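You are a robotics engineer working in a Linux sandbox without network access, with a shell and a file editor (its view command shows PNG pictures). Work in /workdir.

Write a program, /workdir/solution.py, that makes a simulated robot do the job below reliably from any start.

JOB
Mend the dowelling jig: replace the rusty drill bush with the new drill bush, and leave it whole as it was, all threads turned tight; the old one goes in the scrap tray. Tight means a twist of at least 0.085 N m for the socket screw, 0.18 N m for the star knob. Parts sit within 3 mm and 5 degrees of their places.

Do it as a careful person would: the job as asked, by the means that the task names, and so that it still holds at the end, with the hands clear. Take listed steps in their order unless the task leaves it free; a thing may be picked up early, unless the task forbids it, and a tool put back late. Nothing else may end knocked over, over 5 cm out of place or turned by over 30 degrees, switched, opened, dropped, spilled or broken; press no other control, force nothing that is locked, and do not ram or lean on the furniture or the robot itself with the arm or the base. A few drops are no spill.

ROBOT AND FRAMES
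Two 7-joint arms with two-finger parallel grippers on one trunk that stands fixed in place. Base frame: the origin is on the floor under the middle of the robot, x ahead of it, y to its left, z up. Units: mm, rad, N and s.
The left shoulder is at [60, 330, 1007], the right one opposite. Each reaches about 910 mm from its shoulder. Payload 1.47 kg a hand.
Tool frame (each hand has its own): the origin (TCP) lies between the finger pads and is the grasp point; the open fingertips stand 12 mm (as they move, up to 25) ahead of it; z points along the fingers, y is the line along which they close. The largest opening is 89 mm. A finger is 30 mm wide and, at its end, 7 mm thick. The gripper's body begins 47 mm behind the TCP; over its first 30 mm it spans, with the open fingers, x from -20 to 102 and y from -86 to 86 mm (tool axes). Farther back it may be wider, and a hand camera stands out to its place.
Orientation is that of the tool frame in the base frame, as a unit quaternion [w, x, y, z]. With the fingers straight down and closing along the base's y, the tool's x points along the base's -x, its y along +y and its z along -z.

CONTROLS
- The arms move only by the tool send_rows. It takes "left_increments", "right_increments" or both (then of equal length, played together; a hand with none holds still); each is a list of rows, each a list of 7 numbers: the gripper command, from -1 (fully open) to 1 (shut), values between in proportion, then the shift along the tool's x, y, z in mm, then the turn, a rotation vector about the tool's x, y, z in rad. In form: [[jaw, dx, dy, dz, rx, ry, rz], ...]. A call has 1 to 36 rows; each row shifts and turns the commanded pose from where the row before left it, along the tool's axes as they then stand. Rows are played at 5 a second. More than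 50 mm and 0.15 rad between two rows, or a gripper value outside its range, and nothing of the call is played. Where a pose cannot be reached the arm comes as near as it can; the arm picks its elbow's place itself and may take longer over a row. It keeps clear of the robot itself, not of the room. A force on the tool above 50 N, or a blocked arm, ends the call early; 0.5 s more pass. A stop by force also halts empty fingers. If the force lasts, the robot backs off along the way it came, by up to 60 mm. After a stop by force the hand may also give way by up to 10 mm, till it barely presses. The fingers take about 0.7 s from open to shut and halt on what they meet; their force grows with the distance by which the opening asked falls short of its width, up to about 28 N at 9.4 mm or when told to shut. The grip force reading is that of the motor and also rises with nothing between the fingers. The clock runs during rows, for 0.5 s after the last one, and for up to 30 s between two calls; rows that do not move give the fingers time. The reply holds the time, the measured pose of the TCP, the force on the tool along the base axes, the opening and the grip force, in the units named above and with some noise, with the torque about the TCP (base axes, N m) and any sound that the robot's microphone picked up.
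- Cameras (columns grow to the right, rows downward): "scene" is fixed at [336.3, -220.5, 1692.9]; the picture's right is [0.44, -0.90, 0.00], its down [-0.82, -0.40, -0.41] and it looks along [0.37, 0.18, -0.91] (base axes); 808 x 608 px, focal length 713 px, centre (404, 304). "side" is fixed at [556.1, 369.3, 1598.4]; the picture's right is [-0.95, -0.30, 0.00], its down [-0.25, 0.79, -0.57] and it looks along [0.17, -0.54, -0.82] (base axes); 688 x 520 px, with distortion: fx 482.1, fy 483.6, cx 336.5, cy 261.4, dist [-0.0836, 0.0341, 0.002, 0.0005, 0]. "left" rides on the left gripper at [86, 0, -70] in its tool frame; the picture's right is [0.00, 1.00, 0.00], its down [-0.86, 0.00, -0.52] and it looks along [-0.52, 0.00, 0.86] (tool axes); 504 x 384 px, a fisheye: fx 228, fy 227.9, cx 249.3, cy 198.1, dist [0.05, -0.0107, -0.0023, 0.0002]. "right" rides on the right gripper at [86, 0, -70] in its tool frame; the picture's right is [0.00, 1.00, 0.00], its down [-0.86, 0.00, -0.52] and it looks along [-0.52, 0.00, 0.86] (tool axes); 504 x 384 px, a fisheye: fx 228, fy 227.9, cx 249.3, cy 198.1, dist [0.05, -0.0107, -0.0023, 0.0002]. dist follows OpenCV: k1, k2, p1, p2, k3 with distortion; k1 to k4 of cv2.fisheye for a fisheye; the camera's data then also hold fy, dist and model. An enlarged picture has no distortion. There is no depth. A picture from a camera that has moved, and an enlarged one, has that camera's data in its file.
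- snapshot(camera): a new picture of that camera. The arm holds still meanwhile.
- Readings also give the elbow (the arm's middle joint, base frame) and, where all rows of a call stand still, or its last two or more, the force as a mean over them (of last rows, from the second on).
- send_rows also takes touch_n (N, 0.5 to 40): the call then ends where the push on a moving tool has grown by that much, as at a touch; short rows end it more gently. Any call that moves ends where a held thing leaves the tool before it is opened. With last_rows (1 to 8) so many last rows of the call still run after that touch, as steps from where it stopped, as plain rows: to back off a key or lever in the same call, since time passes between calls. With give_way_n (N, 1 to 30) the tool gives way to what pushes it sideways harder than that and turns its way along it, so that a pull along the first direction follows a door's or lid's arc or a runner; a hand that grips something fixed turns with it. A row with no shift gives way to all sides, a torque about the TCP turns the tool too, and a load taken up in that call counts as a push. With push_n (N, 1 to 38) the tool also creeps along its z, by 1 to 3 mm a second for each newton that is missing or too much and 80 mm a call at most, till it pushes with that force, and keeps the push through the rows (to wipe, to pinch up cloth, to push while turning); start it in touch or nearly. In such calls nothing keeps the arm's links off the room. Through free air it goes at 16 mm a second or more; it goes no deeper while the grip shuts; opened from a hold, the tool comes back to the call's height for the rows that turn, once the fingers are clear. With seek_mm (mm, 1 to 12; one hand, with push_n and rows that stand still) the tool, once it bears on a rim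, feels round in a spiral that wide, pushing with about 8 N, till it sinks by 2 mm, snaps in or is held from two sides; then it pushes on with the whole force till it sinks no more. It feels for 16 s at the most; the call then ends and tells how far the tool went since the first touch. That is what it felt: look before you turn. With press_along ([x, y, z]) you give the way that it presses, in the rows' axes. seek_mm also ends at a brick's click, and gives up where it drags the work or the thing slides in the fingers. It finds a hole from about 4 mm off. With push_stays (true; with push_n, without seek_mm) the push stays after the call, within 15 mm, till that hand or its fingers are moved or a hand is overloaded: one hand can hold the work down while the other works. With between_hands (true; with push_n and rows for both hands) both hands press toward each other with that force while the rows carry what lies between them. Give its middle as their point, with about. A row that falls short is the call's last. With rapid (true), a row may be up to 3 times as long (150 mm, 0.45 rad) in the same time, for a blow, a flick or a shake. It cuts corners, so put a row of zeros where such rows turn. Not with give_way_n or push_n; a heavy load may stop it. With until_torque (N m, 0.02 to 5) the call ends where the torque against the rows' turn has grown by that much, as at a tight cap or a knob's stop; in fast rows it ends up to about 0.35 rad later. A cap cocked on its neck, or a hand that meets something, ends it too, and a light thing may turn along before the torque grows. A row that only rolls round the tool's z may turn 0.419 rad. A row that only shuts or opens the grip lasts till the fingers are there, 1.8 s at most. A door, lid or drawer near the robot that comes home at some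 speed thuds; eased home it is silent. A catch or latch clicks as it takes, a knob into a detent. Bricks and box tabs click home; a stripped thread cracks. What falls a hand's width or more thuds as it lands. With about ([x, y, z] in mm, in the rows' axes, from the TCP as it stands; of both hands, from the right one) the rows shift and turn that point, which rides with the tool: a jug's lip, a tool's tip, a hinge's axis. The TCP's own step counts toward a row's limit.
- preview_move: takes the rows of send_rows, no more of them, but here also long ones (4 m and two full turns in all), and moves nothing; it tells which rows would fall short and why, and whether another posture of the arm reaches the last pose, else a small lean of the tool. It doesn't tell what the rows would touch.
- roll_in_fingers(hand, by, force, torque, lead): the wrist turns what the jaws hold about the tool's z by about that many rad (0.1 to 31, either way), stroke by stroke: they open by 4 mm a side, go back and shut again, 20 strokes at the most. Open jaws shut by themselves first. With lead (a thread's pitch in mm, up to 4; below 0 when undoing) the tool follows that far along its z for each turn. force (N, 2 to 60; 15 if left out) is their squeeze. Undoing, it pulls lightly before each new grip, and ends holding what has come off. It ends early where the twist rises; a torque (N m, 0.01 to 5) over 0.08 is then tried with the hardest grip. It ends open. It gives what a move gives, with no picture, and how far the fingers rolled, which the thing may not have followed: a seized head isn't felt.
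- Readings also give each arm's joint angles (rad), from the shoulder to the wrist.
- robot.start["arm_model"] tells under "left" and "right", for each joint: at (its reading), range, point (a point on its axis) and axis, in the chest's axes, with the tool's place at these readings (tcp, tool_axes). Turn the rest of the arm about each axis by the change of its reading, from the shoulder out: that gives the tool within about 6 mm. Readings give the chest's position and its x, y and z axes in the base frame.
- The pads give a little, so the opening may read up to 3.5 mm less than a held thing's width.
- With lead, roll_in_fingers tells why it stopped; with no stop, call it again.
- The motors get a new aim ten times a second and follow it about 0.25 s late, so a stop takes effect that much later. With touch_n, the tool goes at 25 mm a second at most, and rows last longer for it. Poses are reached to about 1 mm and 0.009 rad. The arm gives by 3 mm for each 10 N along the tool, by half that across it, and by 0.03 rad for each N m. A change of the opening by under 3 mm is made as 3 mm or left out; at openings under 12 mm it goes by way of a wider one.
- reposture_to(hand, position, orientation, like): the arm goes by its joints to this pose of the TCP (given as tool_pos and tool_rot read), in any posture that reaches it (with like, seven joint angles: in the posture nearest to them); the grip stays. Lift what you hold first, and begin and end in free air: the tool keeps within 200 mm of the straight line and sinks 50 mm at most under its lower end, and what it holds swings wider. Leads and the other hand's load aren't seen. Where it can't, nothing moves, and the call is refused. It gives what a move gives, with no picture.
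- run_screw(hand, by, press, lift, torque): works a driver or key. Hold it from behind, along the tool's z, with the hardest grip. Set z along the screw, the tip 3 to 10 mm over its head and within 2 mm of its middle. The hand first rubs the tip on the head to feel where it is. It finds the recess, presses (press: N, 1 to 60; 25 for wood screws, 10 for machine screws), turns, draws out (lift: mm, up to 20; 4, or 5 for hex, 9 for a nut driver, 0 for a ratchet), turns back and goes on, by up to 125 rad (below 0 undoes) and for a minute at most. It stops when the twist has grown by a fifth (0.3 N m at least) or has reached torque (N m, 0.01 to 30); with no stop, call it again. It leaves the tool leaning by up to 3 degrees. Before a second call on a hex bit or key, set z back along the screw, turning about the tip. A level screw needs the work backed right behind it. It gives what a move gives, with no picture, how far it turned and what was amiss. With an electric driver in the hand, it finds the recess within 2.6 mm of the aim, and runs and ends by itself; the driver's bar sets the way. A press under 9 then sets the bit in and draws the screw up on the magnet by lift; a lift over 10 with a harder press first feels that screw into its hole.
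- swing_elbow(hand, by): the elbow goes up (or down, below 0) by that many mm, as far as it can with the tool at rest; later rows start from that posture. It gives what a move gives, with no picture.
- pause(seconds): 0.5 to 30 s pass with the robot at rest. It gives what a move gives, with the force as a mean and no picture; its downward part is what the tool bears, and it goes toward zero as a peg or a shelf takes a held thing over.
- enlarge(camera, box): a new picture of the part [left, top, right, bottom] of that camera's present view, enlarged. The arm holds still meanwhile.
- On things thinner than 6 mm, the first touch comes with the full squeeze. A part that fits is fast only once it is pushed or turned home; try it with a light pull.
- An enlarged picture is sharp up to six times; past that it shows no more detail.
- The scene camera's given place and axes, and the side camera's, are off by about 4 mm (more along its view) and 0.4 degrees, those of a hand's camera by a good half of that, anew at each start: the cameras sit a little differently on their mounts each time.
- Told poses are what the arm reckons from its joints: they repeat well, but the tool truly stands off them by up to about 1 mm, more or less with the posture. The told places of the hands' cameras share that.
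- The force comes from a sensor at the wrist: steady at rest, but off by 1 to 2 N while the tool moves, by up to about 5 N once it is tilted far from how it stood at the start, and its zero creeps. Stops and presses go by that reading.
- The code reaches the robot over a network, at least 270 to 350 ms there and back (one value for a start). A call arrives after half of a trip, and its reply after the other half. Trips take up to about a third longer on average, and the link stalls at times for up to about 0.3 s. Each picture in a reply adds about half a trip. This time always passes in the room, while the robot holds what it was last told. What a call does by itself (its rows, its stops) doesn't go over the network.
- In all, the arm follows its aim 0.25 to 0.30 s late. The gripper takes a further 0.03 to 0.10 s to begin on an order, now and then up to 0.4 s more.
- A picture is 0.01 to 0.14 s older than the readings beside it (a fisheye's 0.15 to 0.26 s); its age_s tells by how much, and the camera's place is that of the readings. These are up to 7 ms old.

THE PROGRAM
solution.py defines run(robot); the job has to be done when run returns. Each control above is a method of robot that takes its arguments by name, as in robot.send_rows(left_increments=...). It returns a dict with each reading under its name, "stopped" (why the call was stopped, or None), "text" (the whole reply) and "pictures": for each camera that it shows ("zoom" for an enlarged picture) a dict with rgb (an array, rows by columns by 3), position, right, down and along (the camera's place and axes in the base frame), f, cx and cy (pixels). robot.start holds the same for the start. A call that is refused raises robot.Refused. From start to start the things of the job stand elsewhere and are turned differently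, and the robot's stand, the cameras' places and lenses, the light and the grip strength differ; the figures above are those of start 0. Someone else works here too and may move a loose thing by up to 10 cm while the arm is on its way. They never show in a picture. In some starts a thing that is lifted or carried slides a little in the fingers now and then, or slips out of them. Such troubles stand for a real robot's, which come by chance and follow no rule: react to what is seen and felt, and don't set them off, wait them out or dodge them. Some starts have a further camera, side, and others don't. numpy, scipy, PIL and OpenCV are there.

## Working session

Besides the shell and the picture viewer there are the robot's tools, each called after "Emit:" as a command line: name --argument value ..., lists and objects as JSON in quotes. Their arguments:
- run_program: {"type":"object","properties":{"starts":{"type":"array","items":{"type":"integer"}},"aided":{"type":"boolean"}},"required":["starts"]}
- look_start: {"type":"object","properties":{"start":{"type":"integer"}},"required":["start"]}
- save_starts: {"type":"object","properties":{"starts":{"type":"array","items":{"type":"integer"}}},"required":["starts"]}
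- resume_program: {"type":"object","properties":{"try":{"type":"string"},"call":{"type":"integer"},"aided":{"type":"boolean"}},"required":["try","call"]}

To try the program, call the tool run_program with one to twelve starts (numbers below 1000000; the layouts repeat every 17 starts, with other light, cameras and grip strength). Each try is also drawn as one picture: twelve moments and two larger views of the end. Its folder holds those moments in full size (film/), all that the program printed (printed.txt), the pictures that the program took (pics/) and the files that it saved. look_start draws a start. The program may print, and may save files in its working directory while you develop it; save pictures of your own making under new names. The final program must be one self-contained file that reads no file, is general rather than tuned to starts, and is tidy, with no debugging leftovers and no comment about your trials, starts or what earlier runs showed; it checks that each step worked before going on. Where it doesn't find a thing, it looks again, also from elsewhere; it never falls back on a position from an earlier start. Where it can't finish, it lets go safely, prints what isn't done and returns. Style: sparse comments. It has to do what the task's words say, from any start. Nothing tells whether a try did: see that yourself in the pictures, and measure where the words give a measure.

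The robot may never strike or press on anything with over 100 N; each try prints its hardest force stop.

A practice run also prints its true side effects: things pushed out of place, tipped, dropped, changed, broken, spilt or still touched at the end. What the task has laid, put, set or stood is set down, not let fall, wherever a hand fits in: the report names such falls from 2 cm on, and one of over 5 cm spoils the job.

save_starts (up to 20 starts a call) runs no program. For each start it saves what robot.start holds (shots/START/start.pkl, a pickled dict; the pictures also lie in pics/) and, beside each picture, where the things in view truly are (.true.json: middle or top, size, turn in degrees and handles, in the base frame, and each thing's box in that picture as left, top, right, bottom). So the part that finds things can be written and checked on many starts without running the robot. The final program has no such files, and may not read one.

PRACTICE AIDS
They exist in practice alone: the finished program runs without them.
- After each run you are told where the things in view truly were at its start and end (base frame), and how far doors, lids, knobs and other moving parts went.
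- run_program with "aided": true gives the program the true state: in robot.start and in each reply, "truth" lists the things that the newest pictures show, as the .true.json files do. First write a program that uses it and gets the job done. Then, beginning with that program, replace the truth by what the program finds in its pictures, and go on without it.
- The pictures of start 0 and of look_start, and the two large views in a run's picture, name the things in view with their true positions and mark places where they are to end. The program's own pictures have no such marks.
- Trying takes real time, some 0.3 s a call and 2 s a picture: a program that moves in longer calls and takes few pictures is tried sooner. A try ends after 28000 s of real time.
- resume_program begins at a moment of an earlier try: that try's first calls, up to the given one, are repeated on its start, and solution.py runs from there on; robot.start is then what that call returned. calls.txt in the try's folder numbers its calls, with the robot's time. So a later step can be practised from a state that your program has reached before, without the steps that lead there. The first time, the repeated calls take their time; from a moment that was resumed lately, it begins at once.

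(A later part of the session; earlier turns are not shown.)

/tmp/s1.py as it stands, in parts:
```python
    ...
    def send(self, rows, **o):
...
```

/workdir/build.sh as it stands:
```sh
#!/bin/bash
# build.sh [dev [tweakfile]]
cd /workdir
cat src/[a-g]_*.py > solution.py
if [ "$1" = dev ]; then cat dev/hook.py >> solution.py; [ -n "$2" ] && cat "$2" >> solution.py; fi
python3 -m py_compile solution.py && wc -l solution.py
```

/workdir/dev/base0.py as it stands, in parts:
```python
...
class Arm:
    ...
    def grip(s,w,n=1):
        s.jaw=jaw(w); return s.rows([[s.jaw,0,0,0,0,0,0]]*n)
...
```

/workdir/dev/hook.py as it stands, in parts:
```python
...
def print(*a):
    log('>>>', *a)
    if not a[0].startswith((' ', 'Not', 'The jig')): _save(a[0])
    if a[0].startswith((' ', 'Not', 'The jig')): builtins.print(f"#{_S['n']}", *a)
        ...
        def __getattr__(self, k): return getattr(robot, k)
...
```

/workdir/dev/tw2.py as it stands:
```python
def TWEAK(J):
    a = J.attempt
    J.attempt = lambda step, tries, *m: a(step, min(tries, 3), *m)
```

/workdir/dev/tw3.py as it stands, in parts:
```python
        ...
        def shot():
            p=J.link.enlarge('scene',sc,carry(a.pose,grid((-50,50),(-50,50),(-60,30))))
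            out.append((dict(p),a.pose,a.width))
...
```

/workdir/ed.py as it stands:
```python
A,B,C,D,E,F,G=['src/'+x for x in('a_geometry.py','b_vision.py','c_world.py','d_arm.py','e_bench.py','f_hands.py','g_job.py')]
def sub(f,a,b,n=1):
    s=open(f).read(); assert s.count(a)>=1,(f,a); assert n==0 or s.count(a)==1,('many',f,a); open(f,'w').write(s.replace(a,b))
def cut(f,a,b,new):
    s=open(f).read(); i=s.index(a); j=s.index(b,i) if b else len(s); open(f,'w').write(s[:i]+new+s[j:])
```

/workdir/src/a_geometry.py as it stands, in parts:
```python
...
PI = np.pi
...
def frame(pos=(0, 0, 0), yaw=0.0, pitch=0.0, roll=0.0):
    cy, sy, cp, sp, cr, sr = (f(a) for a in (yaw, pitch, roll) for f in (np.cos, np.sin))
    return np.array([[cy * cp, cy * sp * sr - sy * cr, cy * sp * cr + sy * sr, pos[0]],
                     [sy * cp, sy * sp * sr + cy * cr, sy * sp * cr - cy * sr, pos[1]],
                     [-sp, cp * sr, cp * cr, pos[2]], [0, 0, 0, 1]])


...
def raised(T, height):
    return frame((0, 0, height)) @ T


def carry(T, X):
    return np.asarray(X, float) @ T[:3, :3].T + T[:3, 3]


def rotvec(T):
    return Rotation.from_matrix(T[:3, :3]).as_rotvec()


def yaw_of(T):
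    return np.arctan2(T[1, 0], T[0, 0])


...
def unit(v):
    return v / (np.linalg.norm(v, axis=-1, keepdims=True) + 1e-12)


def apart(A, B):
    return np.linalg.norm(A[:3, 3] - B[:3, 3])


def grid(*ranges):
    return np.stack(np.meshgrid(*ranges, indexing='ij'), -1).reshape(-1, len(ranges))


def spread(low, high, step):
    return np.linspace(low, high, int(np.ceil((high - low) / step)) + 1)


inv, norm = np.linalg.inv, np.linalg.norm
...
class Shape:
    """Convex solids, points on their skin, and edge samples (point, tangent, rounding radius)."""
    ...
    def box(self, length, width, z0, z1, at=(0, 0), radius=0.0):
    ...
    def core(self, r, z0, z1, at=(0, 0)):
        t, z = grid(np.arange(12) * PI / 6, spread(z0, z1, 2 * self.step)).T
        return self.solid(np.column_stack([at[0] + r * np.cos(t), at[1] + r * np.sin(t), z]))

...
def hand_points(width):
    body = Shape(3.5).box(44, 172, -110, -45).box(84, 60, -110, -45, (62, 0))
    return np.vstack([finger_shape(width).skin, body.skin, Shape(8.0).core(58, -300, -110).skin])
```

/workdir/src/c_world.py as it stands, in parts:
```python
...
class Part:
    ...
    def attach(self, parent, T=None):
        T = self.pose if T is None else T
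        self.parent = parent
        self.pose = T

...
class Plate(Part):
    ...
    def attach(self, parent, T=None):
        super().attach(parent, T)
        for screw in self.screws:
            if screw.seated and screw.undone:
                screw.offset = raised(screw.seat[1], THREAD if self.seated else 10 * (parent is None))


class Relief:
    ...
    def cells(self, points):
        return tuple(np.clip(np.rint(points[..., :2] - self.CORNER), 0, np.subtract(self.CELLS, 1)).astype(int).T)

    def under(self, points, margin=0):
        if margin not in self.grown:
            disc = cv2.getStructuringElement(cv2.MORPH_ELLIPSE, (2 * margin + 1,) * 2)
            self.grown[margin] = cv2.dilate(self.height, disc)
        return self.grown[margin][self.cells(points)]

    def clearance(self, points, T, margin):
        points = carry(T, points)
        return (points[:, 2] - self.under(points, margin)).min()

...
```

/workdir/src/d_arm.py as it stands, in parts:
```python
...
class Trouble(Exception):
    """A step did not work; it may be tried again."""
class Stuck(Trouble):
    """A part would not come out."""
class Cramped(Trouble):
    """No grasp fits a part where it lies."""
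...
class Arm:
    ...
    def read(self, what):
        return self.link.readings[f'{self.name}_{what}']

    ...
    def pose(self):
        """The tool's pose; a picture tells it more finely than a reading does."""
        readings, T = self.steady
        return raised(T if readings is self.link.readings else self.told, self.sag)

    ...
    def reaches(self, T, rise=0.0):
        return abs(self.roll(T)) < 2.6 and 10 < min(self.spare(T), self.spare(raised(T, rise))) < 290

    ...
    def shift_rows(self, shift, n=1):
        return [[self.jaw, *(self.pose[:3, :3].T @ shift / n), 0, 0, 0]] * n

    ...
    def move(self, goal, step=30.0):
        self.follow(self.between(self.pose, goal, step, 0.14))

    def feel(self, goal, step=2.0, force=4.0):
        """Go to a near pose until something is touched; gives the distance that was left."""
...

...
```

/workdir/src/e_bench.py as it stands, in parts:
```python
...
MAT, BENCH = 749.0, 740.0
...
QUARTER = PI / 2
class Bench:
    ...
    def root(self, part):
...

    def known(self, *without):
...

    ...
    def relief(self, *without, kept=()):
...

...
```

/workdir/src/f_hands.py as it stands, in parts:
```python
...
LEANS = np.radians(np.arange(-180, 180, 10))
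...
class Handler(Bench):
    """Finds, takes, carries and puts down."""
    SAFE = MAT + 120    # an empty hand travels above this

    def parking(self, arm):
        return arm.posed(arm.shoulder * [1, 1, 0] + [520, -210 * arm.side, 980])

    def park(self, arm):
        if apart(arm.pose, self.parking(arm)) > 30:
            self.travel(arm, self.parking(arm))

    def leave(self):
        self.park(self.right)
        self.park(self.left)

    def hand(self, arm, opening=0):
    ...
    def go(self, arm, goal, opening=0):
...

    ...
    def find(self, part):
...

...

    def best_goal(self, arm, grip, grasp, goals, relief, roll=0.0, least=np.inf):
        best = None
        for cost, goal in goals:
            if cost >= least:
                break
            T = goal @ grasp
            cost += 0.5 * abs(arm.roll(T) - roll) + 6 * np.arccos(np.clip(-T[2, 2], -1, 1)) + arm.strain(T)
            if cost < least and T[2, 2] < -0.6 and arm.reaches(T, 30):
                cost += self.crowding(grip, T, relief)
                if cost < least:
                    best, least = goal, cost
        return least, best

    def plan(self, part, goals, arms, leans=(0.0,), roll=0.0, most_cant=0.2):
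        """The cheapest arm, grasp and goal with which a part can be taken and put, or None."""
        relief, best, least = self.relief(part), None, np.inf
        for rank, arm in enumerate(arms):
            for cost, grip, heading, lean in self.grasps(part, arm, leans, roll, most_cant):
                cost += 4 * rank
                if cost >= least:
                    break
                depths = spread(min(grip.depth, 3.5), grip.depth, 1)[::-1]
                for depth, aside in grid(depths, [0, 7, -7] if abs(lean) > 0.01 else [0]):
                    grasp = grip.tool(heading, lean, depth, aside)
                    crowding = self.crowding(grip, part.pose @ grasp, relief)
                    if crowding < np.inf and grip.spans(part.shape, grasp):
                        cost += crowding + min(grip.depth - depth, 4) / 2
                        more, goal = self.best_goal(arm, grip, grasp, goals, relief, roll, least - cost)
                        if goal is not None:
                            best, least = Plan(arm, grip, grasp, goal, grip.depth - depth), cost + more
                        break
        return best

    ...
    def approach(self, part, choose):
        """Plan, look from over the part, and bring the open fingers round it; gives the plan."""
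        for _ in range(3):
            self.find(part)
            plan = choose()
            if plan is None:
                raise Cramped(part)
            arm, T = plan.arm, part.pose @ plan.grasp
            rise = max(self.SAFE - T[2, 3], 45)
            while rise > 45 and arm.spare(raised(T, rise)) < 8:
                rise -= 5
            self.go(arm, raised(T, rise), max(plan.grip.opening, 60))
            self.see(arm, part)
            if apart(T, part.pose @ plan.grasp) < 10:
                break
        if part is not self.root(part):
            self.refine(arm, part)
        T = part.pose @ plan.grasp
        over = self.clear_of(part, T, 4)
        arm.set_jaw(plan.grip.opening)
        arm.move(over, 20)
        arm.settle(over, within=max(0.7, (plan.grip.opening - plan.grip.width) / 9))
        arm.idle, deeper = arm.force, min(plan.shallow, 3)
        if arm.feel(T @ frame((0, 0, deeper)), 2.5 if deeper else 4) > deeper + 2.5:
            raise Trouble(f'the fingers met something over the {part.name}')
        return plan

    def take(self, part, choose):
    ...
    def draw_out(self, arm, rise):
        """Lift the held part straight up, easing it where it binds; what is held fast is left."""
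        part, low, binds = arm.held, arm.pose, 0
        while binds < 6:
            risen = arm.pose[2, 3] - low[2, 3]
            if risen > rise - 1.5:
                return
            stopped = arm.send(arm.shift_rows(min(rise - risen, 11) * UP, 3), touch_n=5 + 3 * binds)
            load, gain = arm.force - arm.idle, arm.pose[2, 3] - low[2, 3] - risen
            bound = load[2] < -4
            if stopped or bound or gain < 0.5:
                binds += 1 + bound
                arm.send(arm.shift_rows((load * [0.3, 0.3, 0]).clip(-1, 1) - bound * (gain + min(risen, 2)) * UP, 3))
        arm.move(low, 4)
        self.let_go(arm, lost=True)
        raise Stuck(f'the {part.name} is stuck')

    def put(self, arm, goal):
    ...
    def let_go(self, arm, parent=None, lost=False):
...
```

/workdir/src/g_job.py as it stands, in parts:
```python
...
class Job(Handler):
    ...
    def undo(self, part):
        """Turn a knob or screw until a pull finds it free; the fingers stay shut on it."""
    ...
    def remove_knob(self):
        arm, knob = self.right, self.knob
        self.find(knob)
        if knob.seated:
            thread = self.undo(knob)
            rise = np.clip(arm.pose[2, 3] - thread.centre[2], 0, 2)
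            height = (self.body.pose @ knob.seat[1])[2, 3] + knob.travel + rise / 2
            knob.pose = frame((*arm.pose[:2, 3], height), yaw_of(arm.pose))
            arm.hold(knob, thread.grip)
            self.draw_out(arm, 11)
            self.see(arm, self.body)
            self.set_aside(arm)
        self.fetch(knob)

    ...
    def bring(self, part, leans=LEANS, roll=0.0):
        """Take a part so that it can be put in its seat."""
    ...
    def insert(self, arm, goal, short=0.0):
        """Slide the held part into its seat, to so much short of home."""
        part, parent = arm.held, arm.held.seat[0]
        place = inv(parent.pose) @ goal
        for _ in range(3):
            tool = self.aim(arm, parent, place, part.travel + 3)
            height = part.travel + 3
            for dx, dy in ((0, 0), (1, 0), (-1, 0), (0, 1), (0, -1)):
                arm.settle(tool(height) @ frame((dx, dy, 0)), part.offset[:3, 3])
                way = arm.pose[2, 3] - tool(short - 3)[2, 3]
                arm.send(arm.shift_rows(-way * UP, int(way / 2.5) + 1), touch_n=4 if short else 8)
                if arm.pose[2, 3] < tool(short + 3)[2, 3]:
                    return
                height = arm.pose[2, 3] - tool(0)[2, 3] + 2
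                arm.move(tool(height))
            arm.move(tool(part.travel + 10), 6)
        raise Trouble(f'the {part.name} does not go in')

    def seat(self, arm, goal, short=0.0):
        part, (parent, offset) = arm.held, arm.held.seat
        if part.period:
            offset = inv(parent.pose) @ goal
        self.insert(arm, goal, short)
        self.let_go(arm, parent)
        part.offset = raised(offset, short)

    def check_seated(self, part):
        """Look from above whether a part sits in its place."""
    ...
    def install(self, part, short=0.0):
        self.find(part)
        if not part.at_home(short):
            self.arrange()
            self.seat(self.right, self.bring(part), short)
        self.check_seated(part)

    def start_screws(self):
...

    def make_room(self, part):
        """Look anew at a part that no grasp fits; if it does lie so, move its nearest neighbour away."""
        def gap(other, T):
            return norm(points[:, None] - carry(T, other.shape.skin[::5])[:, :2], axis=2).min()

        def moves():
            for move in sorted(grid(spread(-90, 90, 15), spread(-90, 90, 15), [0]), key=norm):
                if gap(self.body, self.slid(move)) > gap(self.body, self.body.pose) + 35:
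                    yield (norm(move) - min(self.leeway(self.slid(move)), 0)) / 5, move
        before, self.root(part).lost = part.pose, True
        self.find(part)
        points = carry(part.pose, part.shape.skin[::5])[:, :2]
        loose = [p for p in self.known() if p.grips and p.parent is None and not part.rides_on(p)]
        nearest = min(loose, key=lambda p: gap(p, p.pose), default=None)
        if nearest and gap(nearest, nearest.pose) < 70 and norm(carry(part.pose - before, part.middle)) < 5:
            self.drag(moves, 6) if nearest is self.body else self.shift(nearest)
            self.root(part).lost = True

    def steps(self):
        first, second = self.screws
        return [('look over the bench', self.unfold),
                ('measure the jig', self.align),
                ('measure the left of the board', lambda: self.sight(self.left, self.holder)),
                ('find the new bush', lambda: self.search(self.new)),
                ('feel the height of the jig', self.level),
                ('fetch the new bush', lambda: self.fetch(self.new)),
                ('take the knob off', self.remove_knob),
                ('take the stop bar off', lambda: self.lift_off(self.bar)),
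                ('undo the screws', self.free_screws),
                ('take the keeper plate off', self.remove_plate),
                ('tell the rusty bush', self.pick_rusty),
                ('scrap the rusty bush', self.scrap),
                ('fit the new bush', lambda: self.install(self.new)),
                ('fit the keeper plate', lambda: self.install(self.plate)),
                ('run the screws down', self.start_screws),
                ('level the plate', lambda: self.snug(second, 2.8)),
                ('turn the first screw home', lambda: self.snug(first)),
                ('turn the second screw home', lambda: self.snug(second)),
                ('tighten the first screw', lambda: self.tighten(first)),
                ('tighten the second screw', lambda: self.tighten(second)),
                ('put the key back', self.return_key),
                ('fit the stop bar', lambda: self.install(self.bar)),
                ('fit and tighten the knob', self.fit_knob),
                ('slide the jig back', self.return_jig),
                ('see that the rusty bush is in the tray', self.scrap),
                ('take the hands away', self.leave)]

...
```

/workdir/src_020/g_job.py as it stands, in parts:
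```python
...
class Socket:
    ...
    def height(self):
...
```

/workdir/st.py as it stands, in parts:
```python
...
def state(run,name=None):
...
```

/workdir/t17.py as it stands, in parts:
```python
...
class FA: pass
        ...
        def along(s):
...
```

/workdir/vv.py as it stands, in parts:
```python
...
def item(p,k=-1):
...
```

```bash
cd /workdir; cat res.py; grep -n ">>>" runs/029_start17/log.txt | tail -22; tail -30 runs/029_start17/log.txt | cut -c1-180; tail -3 runs/029_start17/calls.txt
```

```text
# res.py RUN "step words" [tweak]  -> builds a resume solution
import sys,pickle,zlib,base64,os
S=pickle.load(open(f'runs/{sys.argv[1]}/states.pkl','rb')); name=[n for n in S if sys.argv[2] in n][0]
tw=open(sys.argv[3] if len(sys.argv)>3 else 'dev/tw2.py').read()
open('/tmp/res.py','w').write(f"STATE={base64.b64encode(zlib.compress(S[name]))!r}\nFIRST={name!r}\n"+tw)
os.system('./build.sh dev /tmp/res.py'); print(name,'call',pickle.loads(S[name])['n'])
1:>>> look over the bench
9:>>> measure the jig
26:>>> measure the left of the board
37:>>> find the new bush
49:>>> feel the height of the jig
57:>>> fetch the new bush
74:>>> take the knob off
161:>>> take the stop bar off
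180:>>> undo the screws
376:>>> take the keeper plate off
393:>>>  INJECT slip keeper plate
395:>>>   the keeper plate left the fingers
410:>>>   there is no way to take the keeper plate
417:>>>   there is no way to take the jig
423:>>>   there is no way to take the keeper plate
430:>>>   there is no way to take the jig
436:>>>   there is no way to take the keeper plate
443:>>>   there is no way to take the jig
449:>>>   there is no way to take the keeper plate
456:>>>   there is no way to take the jig
457:>>> Not done: take the keeper plate off, tell the rusty bush, scrap the rusty bush, fit the new bush, fit the keeper plate, run the screws down, level the plate, turn the first screw home, turn the second screw home, tighten the first screw, tighten the second screw, put the key back, fit the stop bar, fit and tighten the knob, slide the jig back, see that the rusty bush is in the tray, take the hands away.
>>>   there is no way to take the jig
     plan keeper plate NONE 0.0s
     plan keeper plate NONE 0.0s
     plan keeper plate NONE 0.0s
     plan keeper plate NONE 0.0s
     plan keeper plate NONE 0.0s
>>>   there is no way to take the keeper plate
     confirm keeper plate near c[655.  -60.5 774.1] yaw -42.9 tilt 48.1 | err [ 0.   0.5 -0.9] true yaw -43.0 tilt 48
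#226 660s r travel<go<confirm<find x1  p[655.1 -60.6 899.2] tilt0.3 r 0.00 w88.9 F[-0.6  0.5 -0.5] Tz-0.01 
#227 enlarge right [143, 58, 355, 269] _zoom<confirm<find<find
     adopt keeper plate 0.85 c[655.3 -60.3 774.1] yaw -42.9 tilt 48.1 | err [ 0.3  0.7 -0.9] true yaw -43.0 tilt 48
     confirm[31] keeper plate True views 1 seated False c[655.3 -60.3 774.1] yaw -42.9 tilt 48.1 | err [ 0.3  0.7 -0.9] true yaw -43.0 tilt 48 8.5s
     plan jig NONE 0.0s
>>>   there is no way to take the jig
     plan keeper plate NONE 0.0s
     plan keeper plate NONE 0.0s
     plan keeper plate NONE 0.0s
     plan keeper plate NONE 0.0s
     plan keeper plate NONE 0.0s
>>>   there is no way to take the keeper plate
     confirm keeper plate near c[655.3 -60.3 774.1] yaw -42.9 tilt 48.1 | err [ 0.3  0.7 -0.9] true yaw -43.0 tilt 48
#228 673s r travel<go<confirm<find x1  p[655.1 -60.6 898.8] tilt0.3 r -0.01 w88.4 F[-0.7  0.4 -0.4] Tz0.0 
#229 enlarge right [142, 56, 355, 269] _zoom<confirm<find<find
     adopt keeper plate 0.85 c[655.1 -60.4 774.1] yaw -42.9 tilt 48.1 | err [ 0.1  0.6 -0.9] true yaw -43.0 tilt 48
     confirm[32] keeper plate True views 1 seated False c[655.1 -60.4 774.1] yaw -42.9 tilt 48.1 | err [ 0.1  0.6 -0.9] true yaw -43.0 tilt 48 9.2s
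     plan jig NONE 0.0s
>>>   there is no way to take the jig
>>> Not done: take the keeper plate off, tell the rusty bush, scrap the rusty bush, fit the new bush, fit the keeper plate, run the screws down, level the plate, turn the first scr
#230 688s r travel<park<leave<work x19  p[ 578.8 -541.1  978.9] tilt0.4 r 0.00 w88.4 F[-0.9  0.7 -0.7] Tz-0.02 
sag -0.2999999999999545 cpu 182.28968551100002
228 672.6 s send_rows
229 673.0 s enlarge
230 687.7 s send_rows
```

```bash
cd /workdir; cat > /tmp/e2.py <<'E'
exec(open('ed.py').read())
sub(A,"""    body = Shape(3.5).box(44, 172, -110, -45).box(84, 60, -110, -45, (62, 0))
""","""    body = Shape(3.5).box(44, 172, -110, -45).box(84, 60, -110, -45, (62, 0)).core(45, -110, -77)
""")
sub(F,"""    SAFE = MAT + 120    # an empty hand travels above this
""","""    SAFE = MAT + 120    # an empty hand travels above this

    def __init__(self, robot):
        super().__init__(robot)
        self.snags = []     # grasp poses that the fingers failed to reach
""")
sub(F,"""    def best_goal(self""","""    def snagged(self, T):
        return sum(apart(T, snag) < 6 and norm(rotvec(inv(T) @ snag)) < 0.2 for snag in self.snags)

    def best_goal(self""")
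sub(F,"""                        cost += crowding + min(grip.depth - depth, 4) / 2
""","""                        cost += crowding + min(grip.depth - depth, 4) / 2 + 15 * self.snagged(part.pose @ grasp)
""")
sub(F,"""            raise Trouble(f'the fingers met something over the {part.name}')
        return plan
""","""            self.snags.append(T)
            raise Cramped(part) if self.snagged(T) > 1 else Trouble(f'the fingers met something over the {part.name}')
        self.snags.clear()
        return plan
""")
sub(F,"""        self.let_go(arm, lost=True)
        raise Stuck(""","""        self.let_go(arm, lost=True)
        part.undone = False
        raise Stuck(""")
open(F,'a').write('''
    def pushes(self, part):
        """(cost, arm, start, shift) for the ways to push a part into the open with the shut fingers."""
        others, whole, fingers = self.relief(part), self.relief(), hand_points(0)
        points = carry(part.pose, part.shape.skin)
        floor = others.under(points).min()
        room = others.room(floor)
        for turn, far in grid(np.arange(24) * PI / 12, (30, 60, 100)):
            line = frame(points.mean(0), yaw_of(part.pose) + turn)
            way, (along, across, _) = line[:3, 0], carry(inv(line), points).T
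            free = [room[others.cells(points + k * way)].min() for k in spread(0, far, 10)]
            if min(free) < min(free[0], 3) - 3 or free[-1] < free[0] + 8 or (floor < MAT and way[0] < 0):
                continue
            for aside, roll in grid((0, 8, -8), np.arange(4) * QUARTER):
                start = line @ frame((along[abs(across - aside) < 8].min(initial=0) - 20, aside, 0), roll, roll=PI)
                start = raised(start, 2 - min(others.clearance(fingers, frame(k * way) @ start, 2)
                                              for k in spread(0, far + 10, 10)))
                if whole.clearance(fingers, start, 2) < 1 or whole.clearance(fingers, frame(20 * way) @ start, 0) > -3:
                    continue
                for rank, arm in enumerate((self.right, self.left)):
                    if arm.reaches(start, 50) and arm.reaches(frame((far + 10) * way) @ start, 20):
                        cost = far / 20 + (start[2, 3] - min(free[-1], 35)) / 2 + abs(aside) / 4 + abs(arm.roll(start))
                        yield cost + 4 * rank, arm, start, (far + 10) * way

    def nudge(self, part):
        """Push a part into the open; gives whether there was a way to."""
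        _, arm, start, shift = min(self.pushes(part), key=lambda f: f[0], default=[None] * 4)
        if arm:
            self.go(arm, raised(start, 50), 1)
            part.lost = True
            if arm.feel(start, 4) < 3:
                arm.send(arm.shift_rows(shift, int(norm(shift) / 5)), touch_n=6)
                part.pose = frame((arm.pose - start)[:3, 3] - 10 * unit(shift)) @ part.pose
                arm.send(arm.shift_rows(-6 * unit(shift), 2))
            arm.move(raised(arm.pose, 20), 10)
        return arm is not None

    def make_room(self, part):
        """Look anew at a part that no grasp fits; if it does lie so, push it clear or move a neighbour away."""
        def gap(other):
            ours, theirs = (carry(p.pose, p.shape.skin[::5])[:, :2] for p in (part, other))
            return norm(ours[:, None] - theirs, axis=2).min()
        before, self.root(part).lost = part.pose, True
        self.find(part)
        if norm(carry(part.pose - before, part.middle)) > 5:
            return
        loose = [p for p in self.known() if p.grips and p.parent is None and p is not self.body and gap(p) < 60]
        for other in sorted(loose, key=gap):
            if other is not part and self.plan(other, [(0, other.pose)], [self.right, self.left], LEANS):
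                return self.shift(other, lambda: gap(other) > 60)
            if self.nudge(other):
                return
''')
cut(G,"    def make_room(self, part):","    def steps(self):","")
sub(G,"""        if knob.seated:
            thread = self.undo(knob)""","""        if knob.seated and not knob.undone:
            thread = self.undo(knob)""")
sub(G,"""            self.seat(self.right, self.bring(part), short)
        self.check_seated(part)""","""            self.seat(self.right, self.bring(part), short)
        part.offset = raised(part.seat[1], short)
        self.check_seated(part)""")
sub(G,"""        part, (parent, offset) = arm.held, arm.held.seat
        if part.period:
            offset = inv(parent.pose) @ goal
        self.insert(arm, goal, short)
        self.let_go(arm, parent)
        part.offset = raised(offset, short)""","""        part, parent = arm.held, arm.held.seat[0]
        place = inv(parent.pose) @ goal
        self.insert(arm, goal, short)
        self.let_go(arm, parent)
        part.offset = raised(place, short)""")
E
python3 /tmp/e2.py; cat > t23.py <<'E'
exec(open('st.py').read())
J=state('029_start17')
v,p=shot('029_start17',32); T=item(p)[1]; J.plate.attach(None,T); J.plate.lost=False
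print(J.body.pose[:3,3],np.degrees(yaw_of(J.body.pose)),carry(T,J.plate.middle))
t=time.time(); P=sorted(J.pushes(J.plate),key=lambda f:f[0]); print(len(P),time.time()-t)
for c,arm,s,sh in P[:8]: print(round(c,1),arm.name,s[:3,3],'roll %.1f'%arm.roll(s),sh)
R=J.relief(); im=((R.height[150:600,600:1100]-740)*3).clip(0,255).astype(np.uint8); im=cv2.cvtColor(im,cv2.COLOR_GRAY2BGR)
for c,arm,s,sh in P[:1]:
    for q in carry(s,hand_points(0)[hand_points(0)[:,2]>10]): im[int(q[0]-450),int(q[1]+300)]=(0,0,255)
    a=(int(s[1,3]+300),int(s[0,3]-450)); cv2.arrowedLine(im,a,(int(a[0]+sh[1]),int(a[1]+sh[0])),(0,255,0))
cv2.imwrite('m.png',cv2.resize(im,None,fx=1.6,fy=1.6))
E
python3 t23.py
```

```text
[ 637.42 -104.55  749.  ] -43.09993916989629 [655.11 -60.38 774.06]
111 1.1441988945007324
389.4 right [593.86 -63.5  805.5 ] roll 0.4 [69.95  2.54 -0.  ]
390.7 right [593.86 -63.5  805.5 ] roll 0.4 [109.93   4.    -0.  ]
391.4 right [586.7  -55.76 805.5 ] roll 0.4 [69.95  2.54 -0.  ]
392.1 right [586.7  -55.76 805.5 ] roll -1.1 [69.95  2.54 -0.  ]
392.1 right [593.86 -63.5  809.5 ] roll -1.1 [69.95  2.54 -0.  ]
392.7 right [586.7  -55.76 805.5 ] roll 0.4 [109.93   4.    -0.  ]
392.9 right [593.86 -63.5  809.5 ] roll 2.0 [69.95  2.54 -0.  ]
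393.0 right [586.7  -55.76 805.5 ] roll 2.0 [69.95  2.54 -0.  ]
```

```bash
cd /workdir; sed -i 's/PI \/ 12, (30, 60, 100)):/PI \/ 12, (30, 60, 100, 140)):/; s/cost = far \/ 20 + (start\[2, 3\] - min(free\[-1\], 35)) \/ 2/cost = far \/ 20 + start[2, 3] - min(free[-1], 35) \/ 2/' src/f_hands.py; python3 t23.py
```

```text
[ 637.42 -104.55  749.  ] -43.09993916989629 [655.11 -60.38 774.06]
125 1.5773532390594482
792.1 right [593.86 -63.5  805.5 ] roll 0.4 [69.95  2.54 -0.  ]
793.4 right [593.86 -63.5  805.5 ] roll 0.4 [109.93   4.    -0.  ]
794.1 right [586.7  -55.76 805.5 ] roll 0.4 [69.95  2.54 -0.  ]
794.8 right [586.7  -55.76 805.5 ] roll -1.1 [69.95  2.54 -0.  ]
795.4 right [586.7  -55.76 805.5 ] roll 0.4 [109.93   4.    -0.  ]
795.7 right [586.7  -55.76 805.5 ] roll 2.0 [69.95  2.54 -0.  ]
795.8 right [567.85 -33.28 805.5 ] roll 0.8 [107.22 -24.59  -0.  ]
795.8 right [567.85 -33.28 805.5 ] roll -0.8 [107.22 -24.59  -0.  ]
```

```bash
cd /workdir; cat >> t23.py <<'E'
part=J.plate; others=J.relief(part); points=carry(part.pose,part.shape.skin); floor=others.under(points).min(); room=others.room(floor); print('floor',floor)
for turn in (0,PI/12,-PI/12,PI,PI+PI/12,PI-PI/12):
    line = frame(points.mean(0), yaw_of(part.pose) + turn); way=line[:3,0]
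    print(round(turn,2),way,[int(room[others.cells(points + k * way)].min()) for k in spread(0, 160, 10)])
print(sorted({round(s[2,3]) for _,_,s,_ in P}))
E
python3 t23.py | tail -8
```

```text
floor 749.0
0 [ 0.73 -0.68 -0.  ] [-9, -9, -9, -9, -9, -9, -9, -9, -9, -9, -9, -8, -9, -9, -8, -7, 2]
0.26 [ 0.88 -0.47 -0.  ] [-9, -7, -4, -1, 1, 4, 7, 9, 11, 14, 17, 19, 22, 25, 27, 28, -1]
-0.26 [ 0.53 -0.85 -0.  ] [-9, -11, -14, -16, -19, -22, -24, -27, -27, -27, -27, -27, -27, -27, -22, -13, -11]
3.14 [-0.73  0.68 -0.  ] [-9, -9, -9, -9, -9, -9, -9, -9, -9, -9, -9, -9, -7, -7, -7, -7, -7]
3.4 [-0.88  0.47 -0.  ] [-9, -11, -14, -16, -19, -21, -24, -27, -27, -27, -27, -17, -7, -7, -7, -7, -7]
2.88 [-0.53  0.85 -0.  ] [-9, -7, -4, -1, 1, 4, -2, -7, -7, -7, -7, -7, -7, -7, -8, -8, -8]
[806, 810]
```

```bash
cd /workdir; sed -i 's/(30, 60, 100, 140)):/(30, 60, 110, 170)):/' src/f_hands.py; python3 t23.py | head -8; cat > /tmp/r17.py <<'E'
def TWEAK(J):
    J.link.readings = J.link.robot.__getattr__('start')
    for s in J.screws: s.undone = True
    J.plate.attach(None, np.array(PLATE)); J.plate.lost = True
    J.right.jaw = -1
    steps = J.steps(); J.steps = lambda: steps[:2]
E
python3 - <<'E'
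exec(open('/workdir/vv.py').read())
v,p=shot('029_start17',32); open('/tmp/r17.py','a').write('PLATE=%r\n'%item(p)[1].tolist())
E
python3 res.py 029_start17 "take the keeper plate off" /tmp/r17.py
```

```text
[ 637.42 -104.55  749.  ] -43.09993916989629 [655.11 -60.38 774.06]
116 1.3811523914337158
792.1 right [593.86 -63.5  805.5 ] roll 0.4 [69.95  2.54 -0.  ]
793.9 right [593.86 -63.5  805.5 ] roll 0.4 [119.92   4.36  -0.  ]
794.1 right [586.7  -55.76 805.5 ] roll 0.4 [69.95  2.54 -0.  ]
794.8 right [586.7  -55.76 805.5 ] roll -1.1 [69.95  2.54 -0.  ]
795.7 right [586.7  -55.76 805.5 ] roll 2.0 [69.95  2.54 -0.  ]
795.9 right [586.7  -55.76 805.5 ] roll 0.4 [119.92   4.36  -0.  ]
2442 solution.py
take the keeper plate off call 202
```

```bash
cd /workdir; cat >> t23.py <<'E'
fingers=hand_points(0); whole=J.relief()
for turn in (0,PI/12):
    line = frame(points.mean(0), yaw_of(part.pose) + turn); way, (along, across, _) = line[:3, 0], carry(inv(line), points).T
    print([int(room[others.cells(points + k * way)].min()) for k in spread(150, 200, 10)], across.min(), across.max())
    for aside, roll in grid((0, 8, 16), np.arange(4) * QUARTER):
        start = line @ frame((along[abs(across - aside) < 8].min(initial=0) - 20, aside, 0), roll, roll=PI)
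        start = raised(start, 2 - min(others.clearance(fingers, frame(k * way) @ start, 2) for k in spread(0, 180, 10)))
        print(round(turn,2),aside,round(roll,1),start[:3,3],round(whole.clearance(fingers,start,2),1),round(whole.clearance(fingers,frame(20*way)@start,0),1),J.right.reaches(start,50),J.right.reaches(frame(180*way)@start,20))
E
python3 t23.py | tail -26
```

```text
[-7, 2, 4, 4, 4, -6] -23.180612563796956 21.68998520867609
0 0.0 0.0 [589.81  -1.38 798.5 ] 25.0 -22.2 True True
0 0.0 1.6 [589.81  -1.38 805.5 ] 28.2 -15.2 True True
0 0.0 3.1 [589.81  -1.38 798.5 ] 25.0 -22.2 True True
0 0.0 4.7 [589.81  -1.38 805.5 ] 28.2 -15.2 False False
0 8.0 0.0 [595.26   4.48 789.5 ] 16.0 -31.2 True True
0 8.0 1.6 [595.26   4.48 775.5 ] -1.8 -45.2 True True
0 8.0 3.1 [595.26   4.48 789.5 ] 16.0 -31.2 True True
0 8.0 4.7 [595.26   4.48 775.5 ] -1.8 -45.2 False False
0 16.0 0.0 [600.71  10.33 789.5 ] 16.0 -31.2 True True
0 16.0 1.6 [600.71  10.33 775.5 ] -1.8 -45.2 True True
0 16.0 3.1 [600.71  10.33 789.5 ] 16.0 -31.2 True True
0 16.0 4.7 [600.71  10.33 775.5 ] -1.8 -45.2 False False
[28, -1, -7, -7, -7, -7] -39.98719753313554 35.95148931468577
0.26 0.0 0.0 [573.24 -18.37 805.5 ] 32.0 -12.8 True True
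0.26 0.0 1.6 [573.24 -18.37 805.5 ] 31.2 -12.8 True True
0.26 0.0 3.1 [573.24 -18.37 805.5 ] 32.0 -12.8 True True
0.26 0.0 4.7 [573.24 -18.37 805.5 ] 31.2 -12.8 False True
0.26 8.0 0.0 [578.43 -12.07 805.5 ] 32.0 -15.2 True False
0.26 8.0 1.6 [578.43 -12.07 805.5 ] 28.2 -12.8 True False
0.26 8.0 3.1 [578.43 -12.07 805.5 ] 32.0 -15.2 True False
0.26 8.0 4.7 [578.43 -12.07 805.5 ] 28.2 -12.8 False False
0.26 16.0 0.0 [583.87  -5.9  775.5 ] 2.0 -45.2 True False
0.26 16.0 1.6 [583.87  -5.9  805.5 ] 28.2 -12.8 True False
0.26 16.0 3.1 [583.87  -5.9  775.5 ] 2.0 -45.2 True False
0.26 16.0 4.7 [583.87  -5.9  805.5 ] 28.2 -12.8 False False
```

```bash
cd /workdir; cat > /tmp/e3.py <<'E'
exec(open('ed.py').read())
cut(F,"            for aside, roll in grid((0, 8, -8)","    def nudge(self",'''            for back, aside, roll in grid((20, 35), (0, 8, -8), np.arange(4) * QUARTER):
                start = line @ frame((along[abs(across - aside) < 8].min(initial=0) - back, aside, 0), roll, roll=PI)
                path = [frame(k * way) @ start for k in spread(0, far + back - 10, 12)]
                path = raised(np.array(path), 2 - min(others.clearance(fingers, T, 2) for T in path))
                start, end = path[0], path[-1]
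                if whole.clearance(fingers, start, 2) < 1 or whole.clearance(fingers, frame(back * way) @ start, 0) > -3:
                    continue
                cost = (far + back) / 20 + start[2, 3] - min(free[-1], 35) / 2 + abs(aside) / 4
                for rank, arm in enumerate((self.right, self.left)):
                    if arm.reaches(start, 50) and arm.reaches(end, 20):
                        yield cost + 4 * rank + abs(arm.roll(start)), arm, start, (end - start)[:3, 3]

''')
sub(F,"(arm.pose - start)[:3, 3] - 10 * unit(shift))","(arm.pose - start)[:3, 3] - 15 * unit(shift))")
E
python3 /tmp/e3.py; python3 t23.py | head -8; python3 res.py 029_start17 "take the keeper plate off" /tmp/r17.py
```

```text
[ 637.42 -104.55  749.  ] -43.09993916989629 [655.11 -60.38 774.06]
263 2.6124019622802734
785.5 right [584.27  14.69 775.5 ] roll -0.2 [ 142.8  -132.79    0.  ]
793.1 right [593.86 -63.5  805.5 ] roll 0.4 [69.95  2.54  0.  ]
793.9 right [578.87 -64.05 805.5 ] roll 0.4 [84.94  3.09  0.  ]
794.9 right [593.86 -63.5  805.5 ] roll 0.4 [119.92   4.36   0.  ]
795.1 right [586.7  -55.76 805.5 ] roll 0.4 [69.95  2.54  0.  ]
795.7 right [578.87 -64.05 805.5 ] roll 0.4 [134.91   4.9    0.  ]
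2443 solution.py
take the keeper plate off call 202
```

Emit:
resume_program --try "029_start17" --call 230 --aided true

```text
start 17: the program ran to its end; ended at 1266 s after 89 calls; force stops 0; side effects: none; picture: runs/030_start17/film.png
truly, at the start (base frame, mm): dowelling jig body middle [637.0, -106.0, 782.0], turned -43.0 degrees; drill bush middle [607.0, -91.0, 779.0], turned -43.0 degrees; drill bush middle [662.0, 167.0, 769.0], turned -64.0 degrees; drill bush middle [654.0, -135.0, 779.0], turned -43.0 degrees; keeper plate middle [637.0, -106.0, 792.0], turned -43.0 degrees; stop bar middle [649.0, -93.0, 801.0], turned -43.0 degrees; socket screw middle [589.0, -74.0, 786.0], turned -43.0 degrees; socket screw middle [672.0, -152.0, 786.0], turned -43.0 degrees; star knob middle [649.0, -93.0, 820.0], turned -43.0 degrees; rusty drill bush middle [630.0, -113.0, 779.0], turned -43.0 degrees; scrap tray top [790.0, -350.0, 753.0], turned -90.0 degrees; tee handle hex key middle [633.0, -349.0, 810.0], turned -90.0 degrees; jig repair job board middle [705.0, -100.0, 767.0], turned -90.0 degrees
truly, at the end (base frame, mm): dowelling jig body middle [642.0, -111.0, 782.0], turned -46.0 degrees; drill bush middle [612.0, -95.0, 779.0], turned -46.0 degrees; drill bush middle [590.0, 70.0, 769.0], turned -81.0 degrees; drill bush middle [657.0, -141.0, 779.0], turned -44.0 degrees; keeper plate middle [762.0, -156.0, 758.0], turned -46.0 degrees; stop bar middle [619.0, -198.0, 757.0], turned -43.0 degrees; socket screw middle [718.0, -122.0, 762.0], turned -98.0 degrees; socket screw middle [797.0, -204.0, 762.0], turned -64.0 degrees; star knob middle [728.0, -188.0, 760.0], turned 17.0 degrees; rusty drill bush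 middle [635.0, -118.0, 779.0], turned -46.0 degrees; scrap tray top [790.0, -350.0, 753.0], turned -90.0 degrees; tee handle hex key middle [634.0, -349.0, 810.0], turned -90.0 degrees; buffing cloth middle [728.0, -659.0, 759.0], its own corners [[616.0, -683.0, 741.0], [723.0, -680.0, 741.0], [851.0, -581.0, 741.0], [709.0, -714.0, 762.0]], 20% lying open; scrap tray middle [790.0, -350.0, 760.0], turned -90.0 degrees
#204   there is no way to take the keeper plate
#213   there is no way to take the keeper plate
#222   there is no way to take the keeper plate
#231   there is no way to take the keeper plate
#240   there is no way to take the keeper plate
#253   there is no way to take the keeper plate
#270   there is no way to take the keeper plate
#283   there is no way to take the keeper plate
#290 Not done: take the keeper plate off, tell the rusty bush.
```

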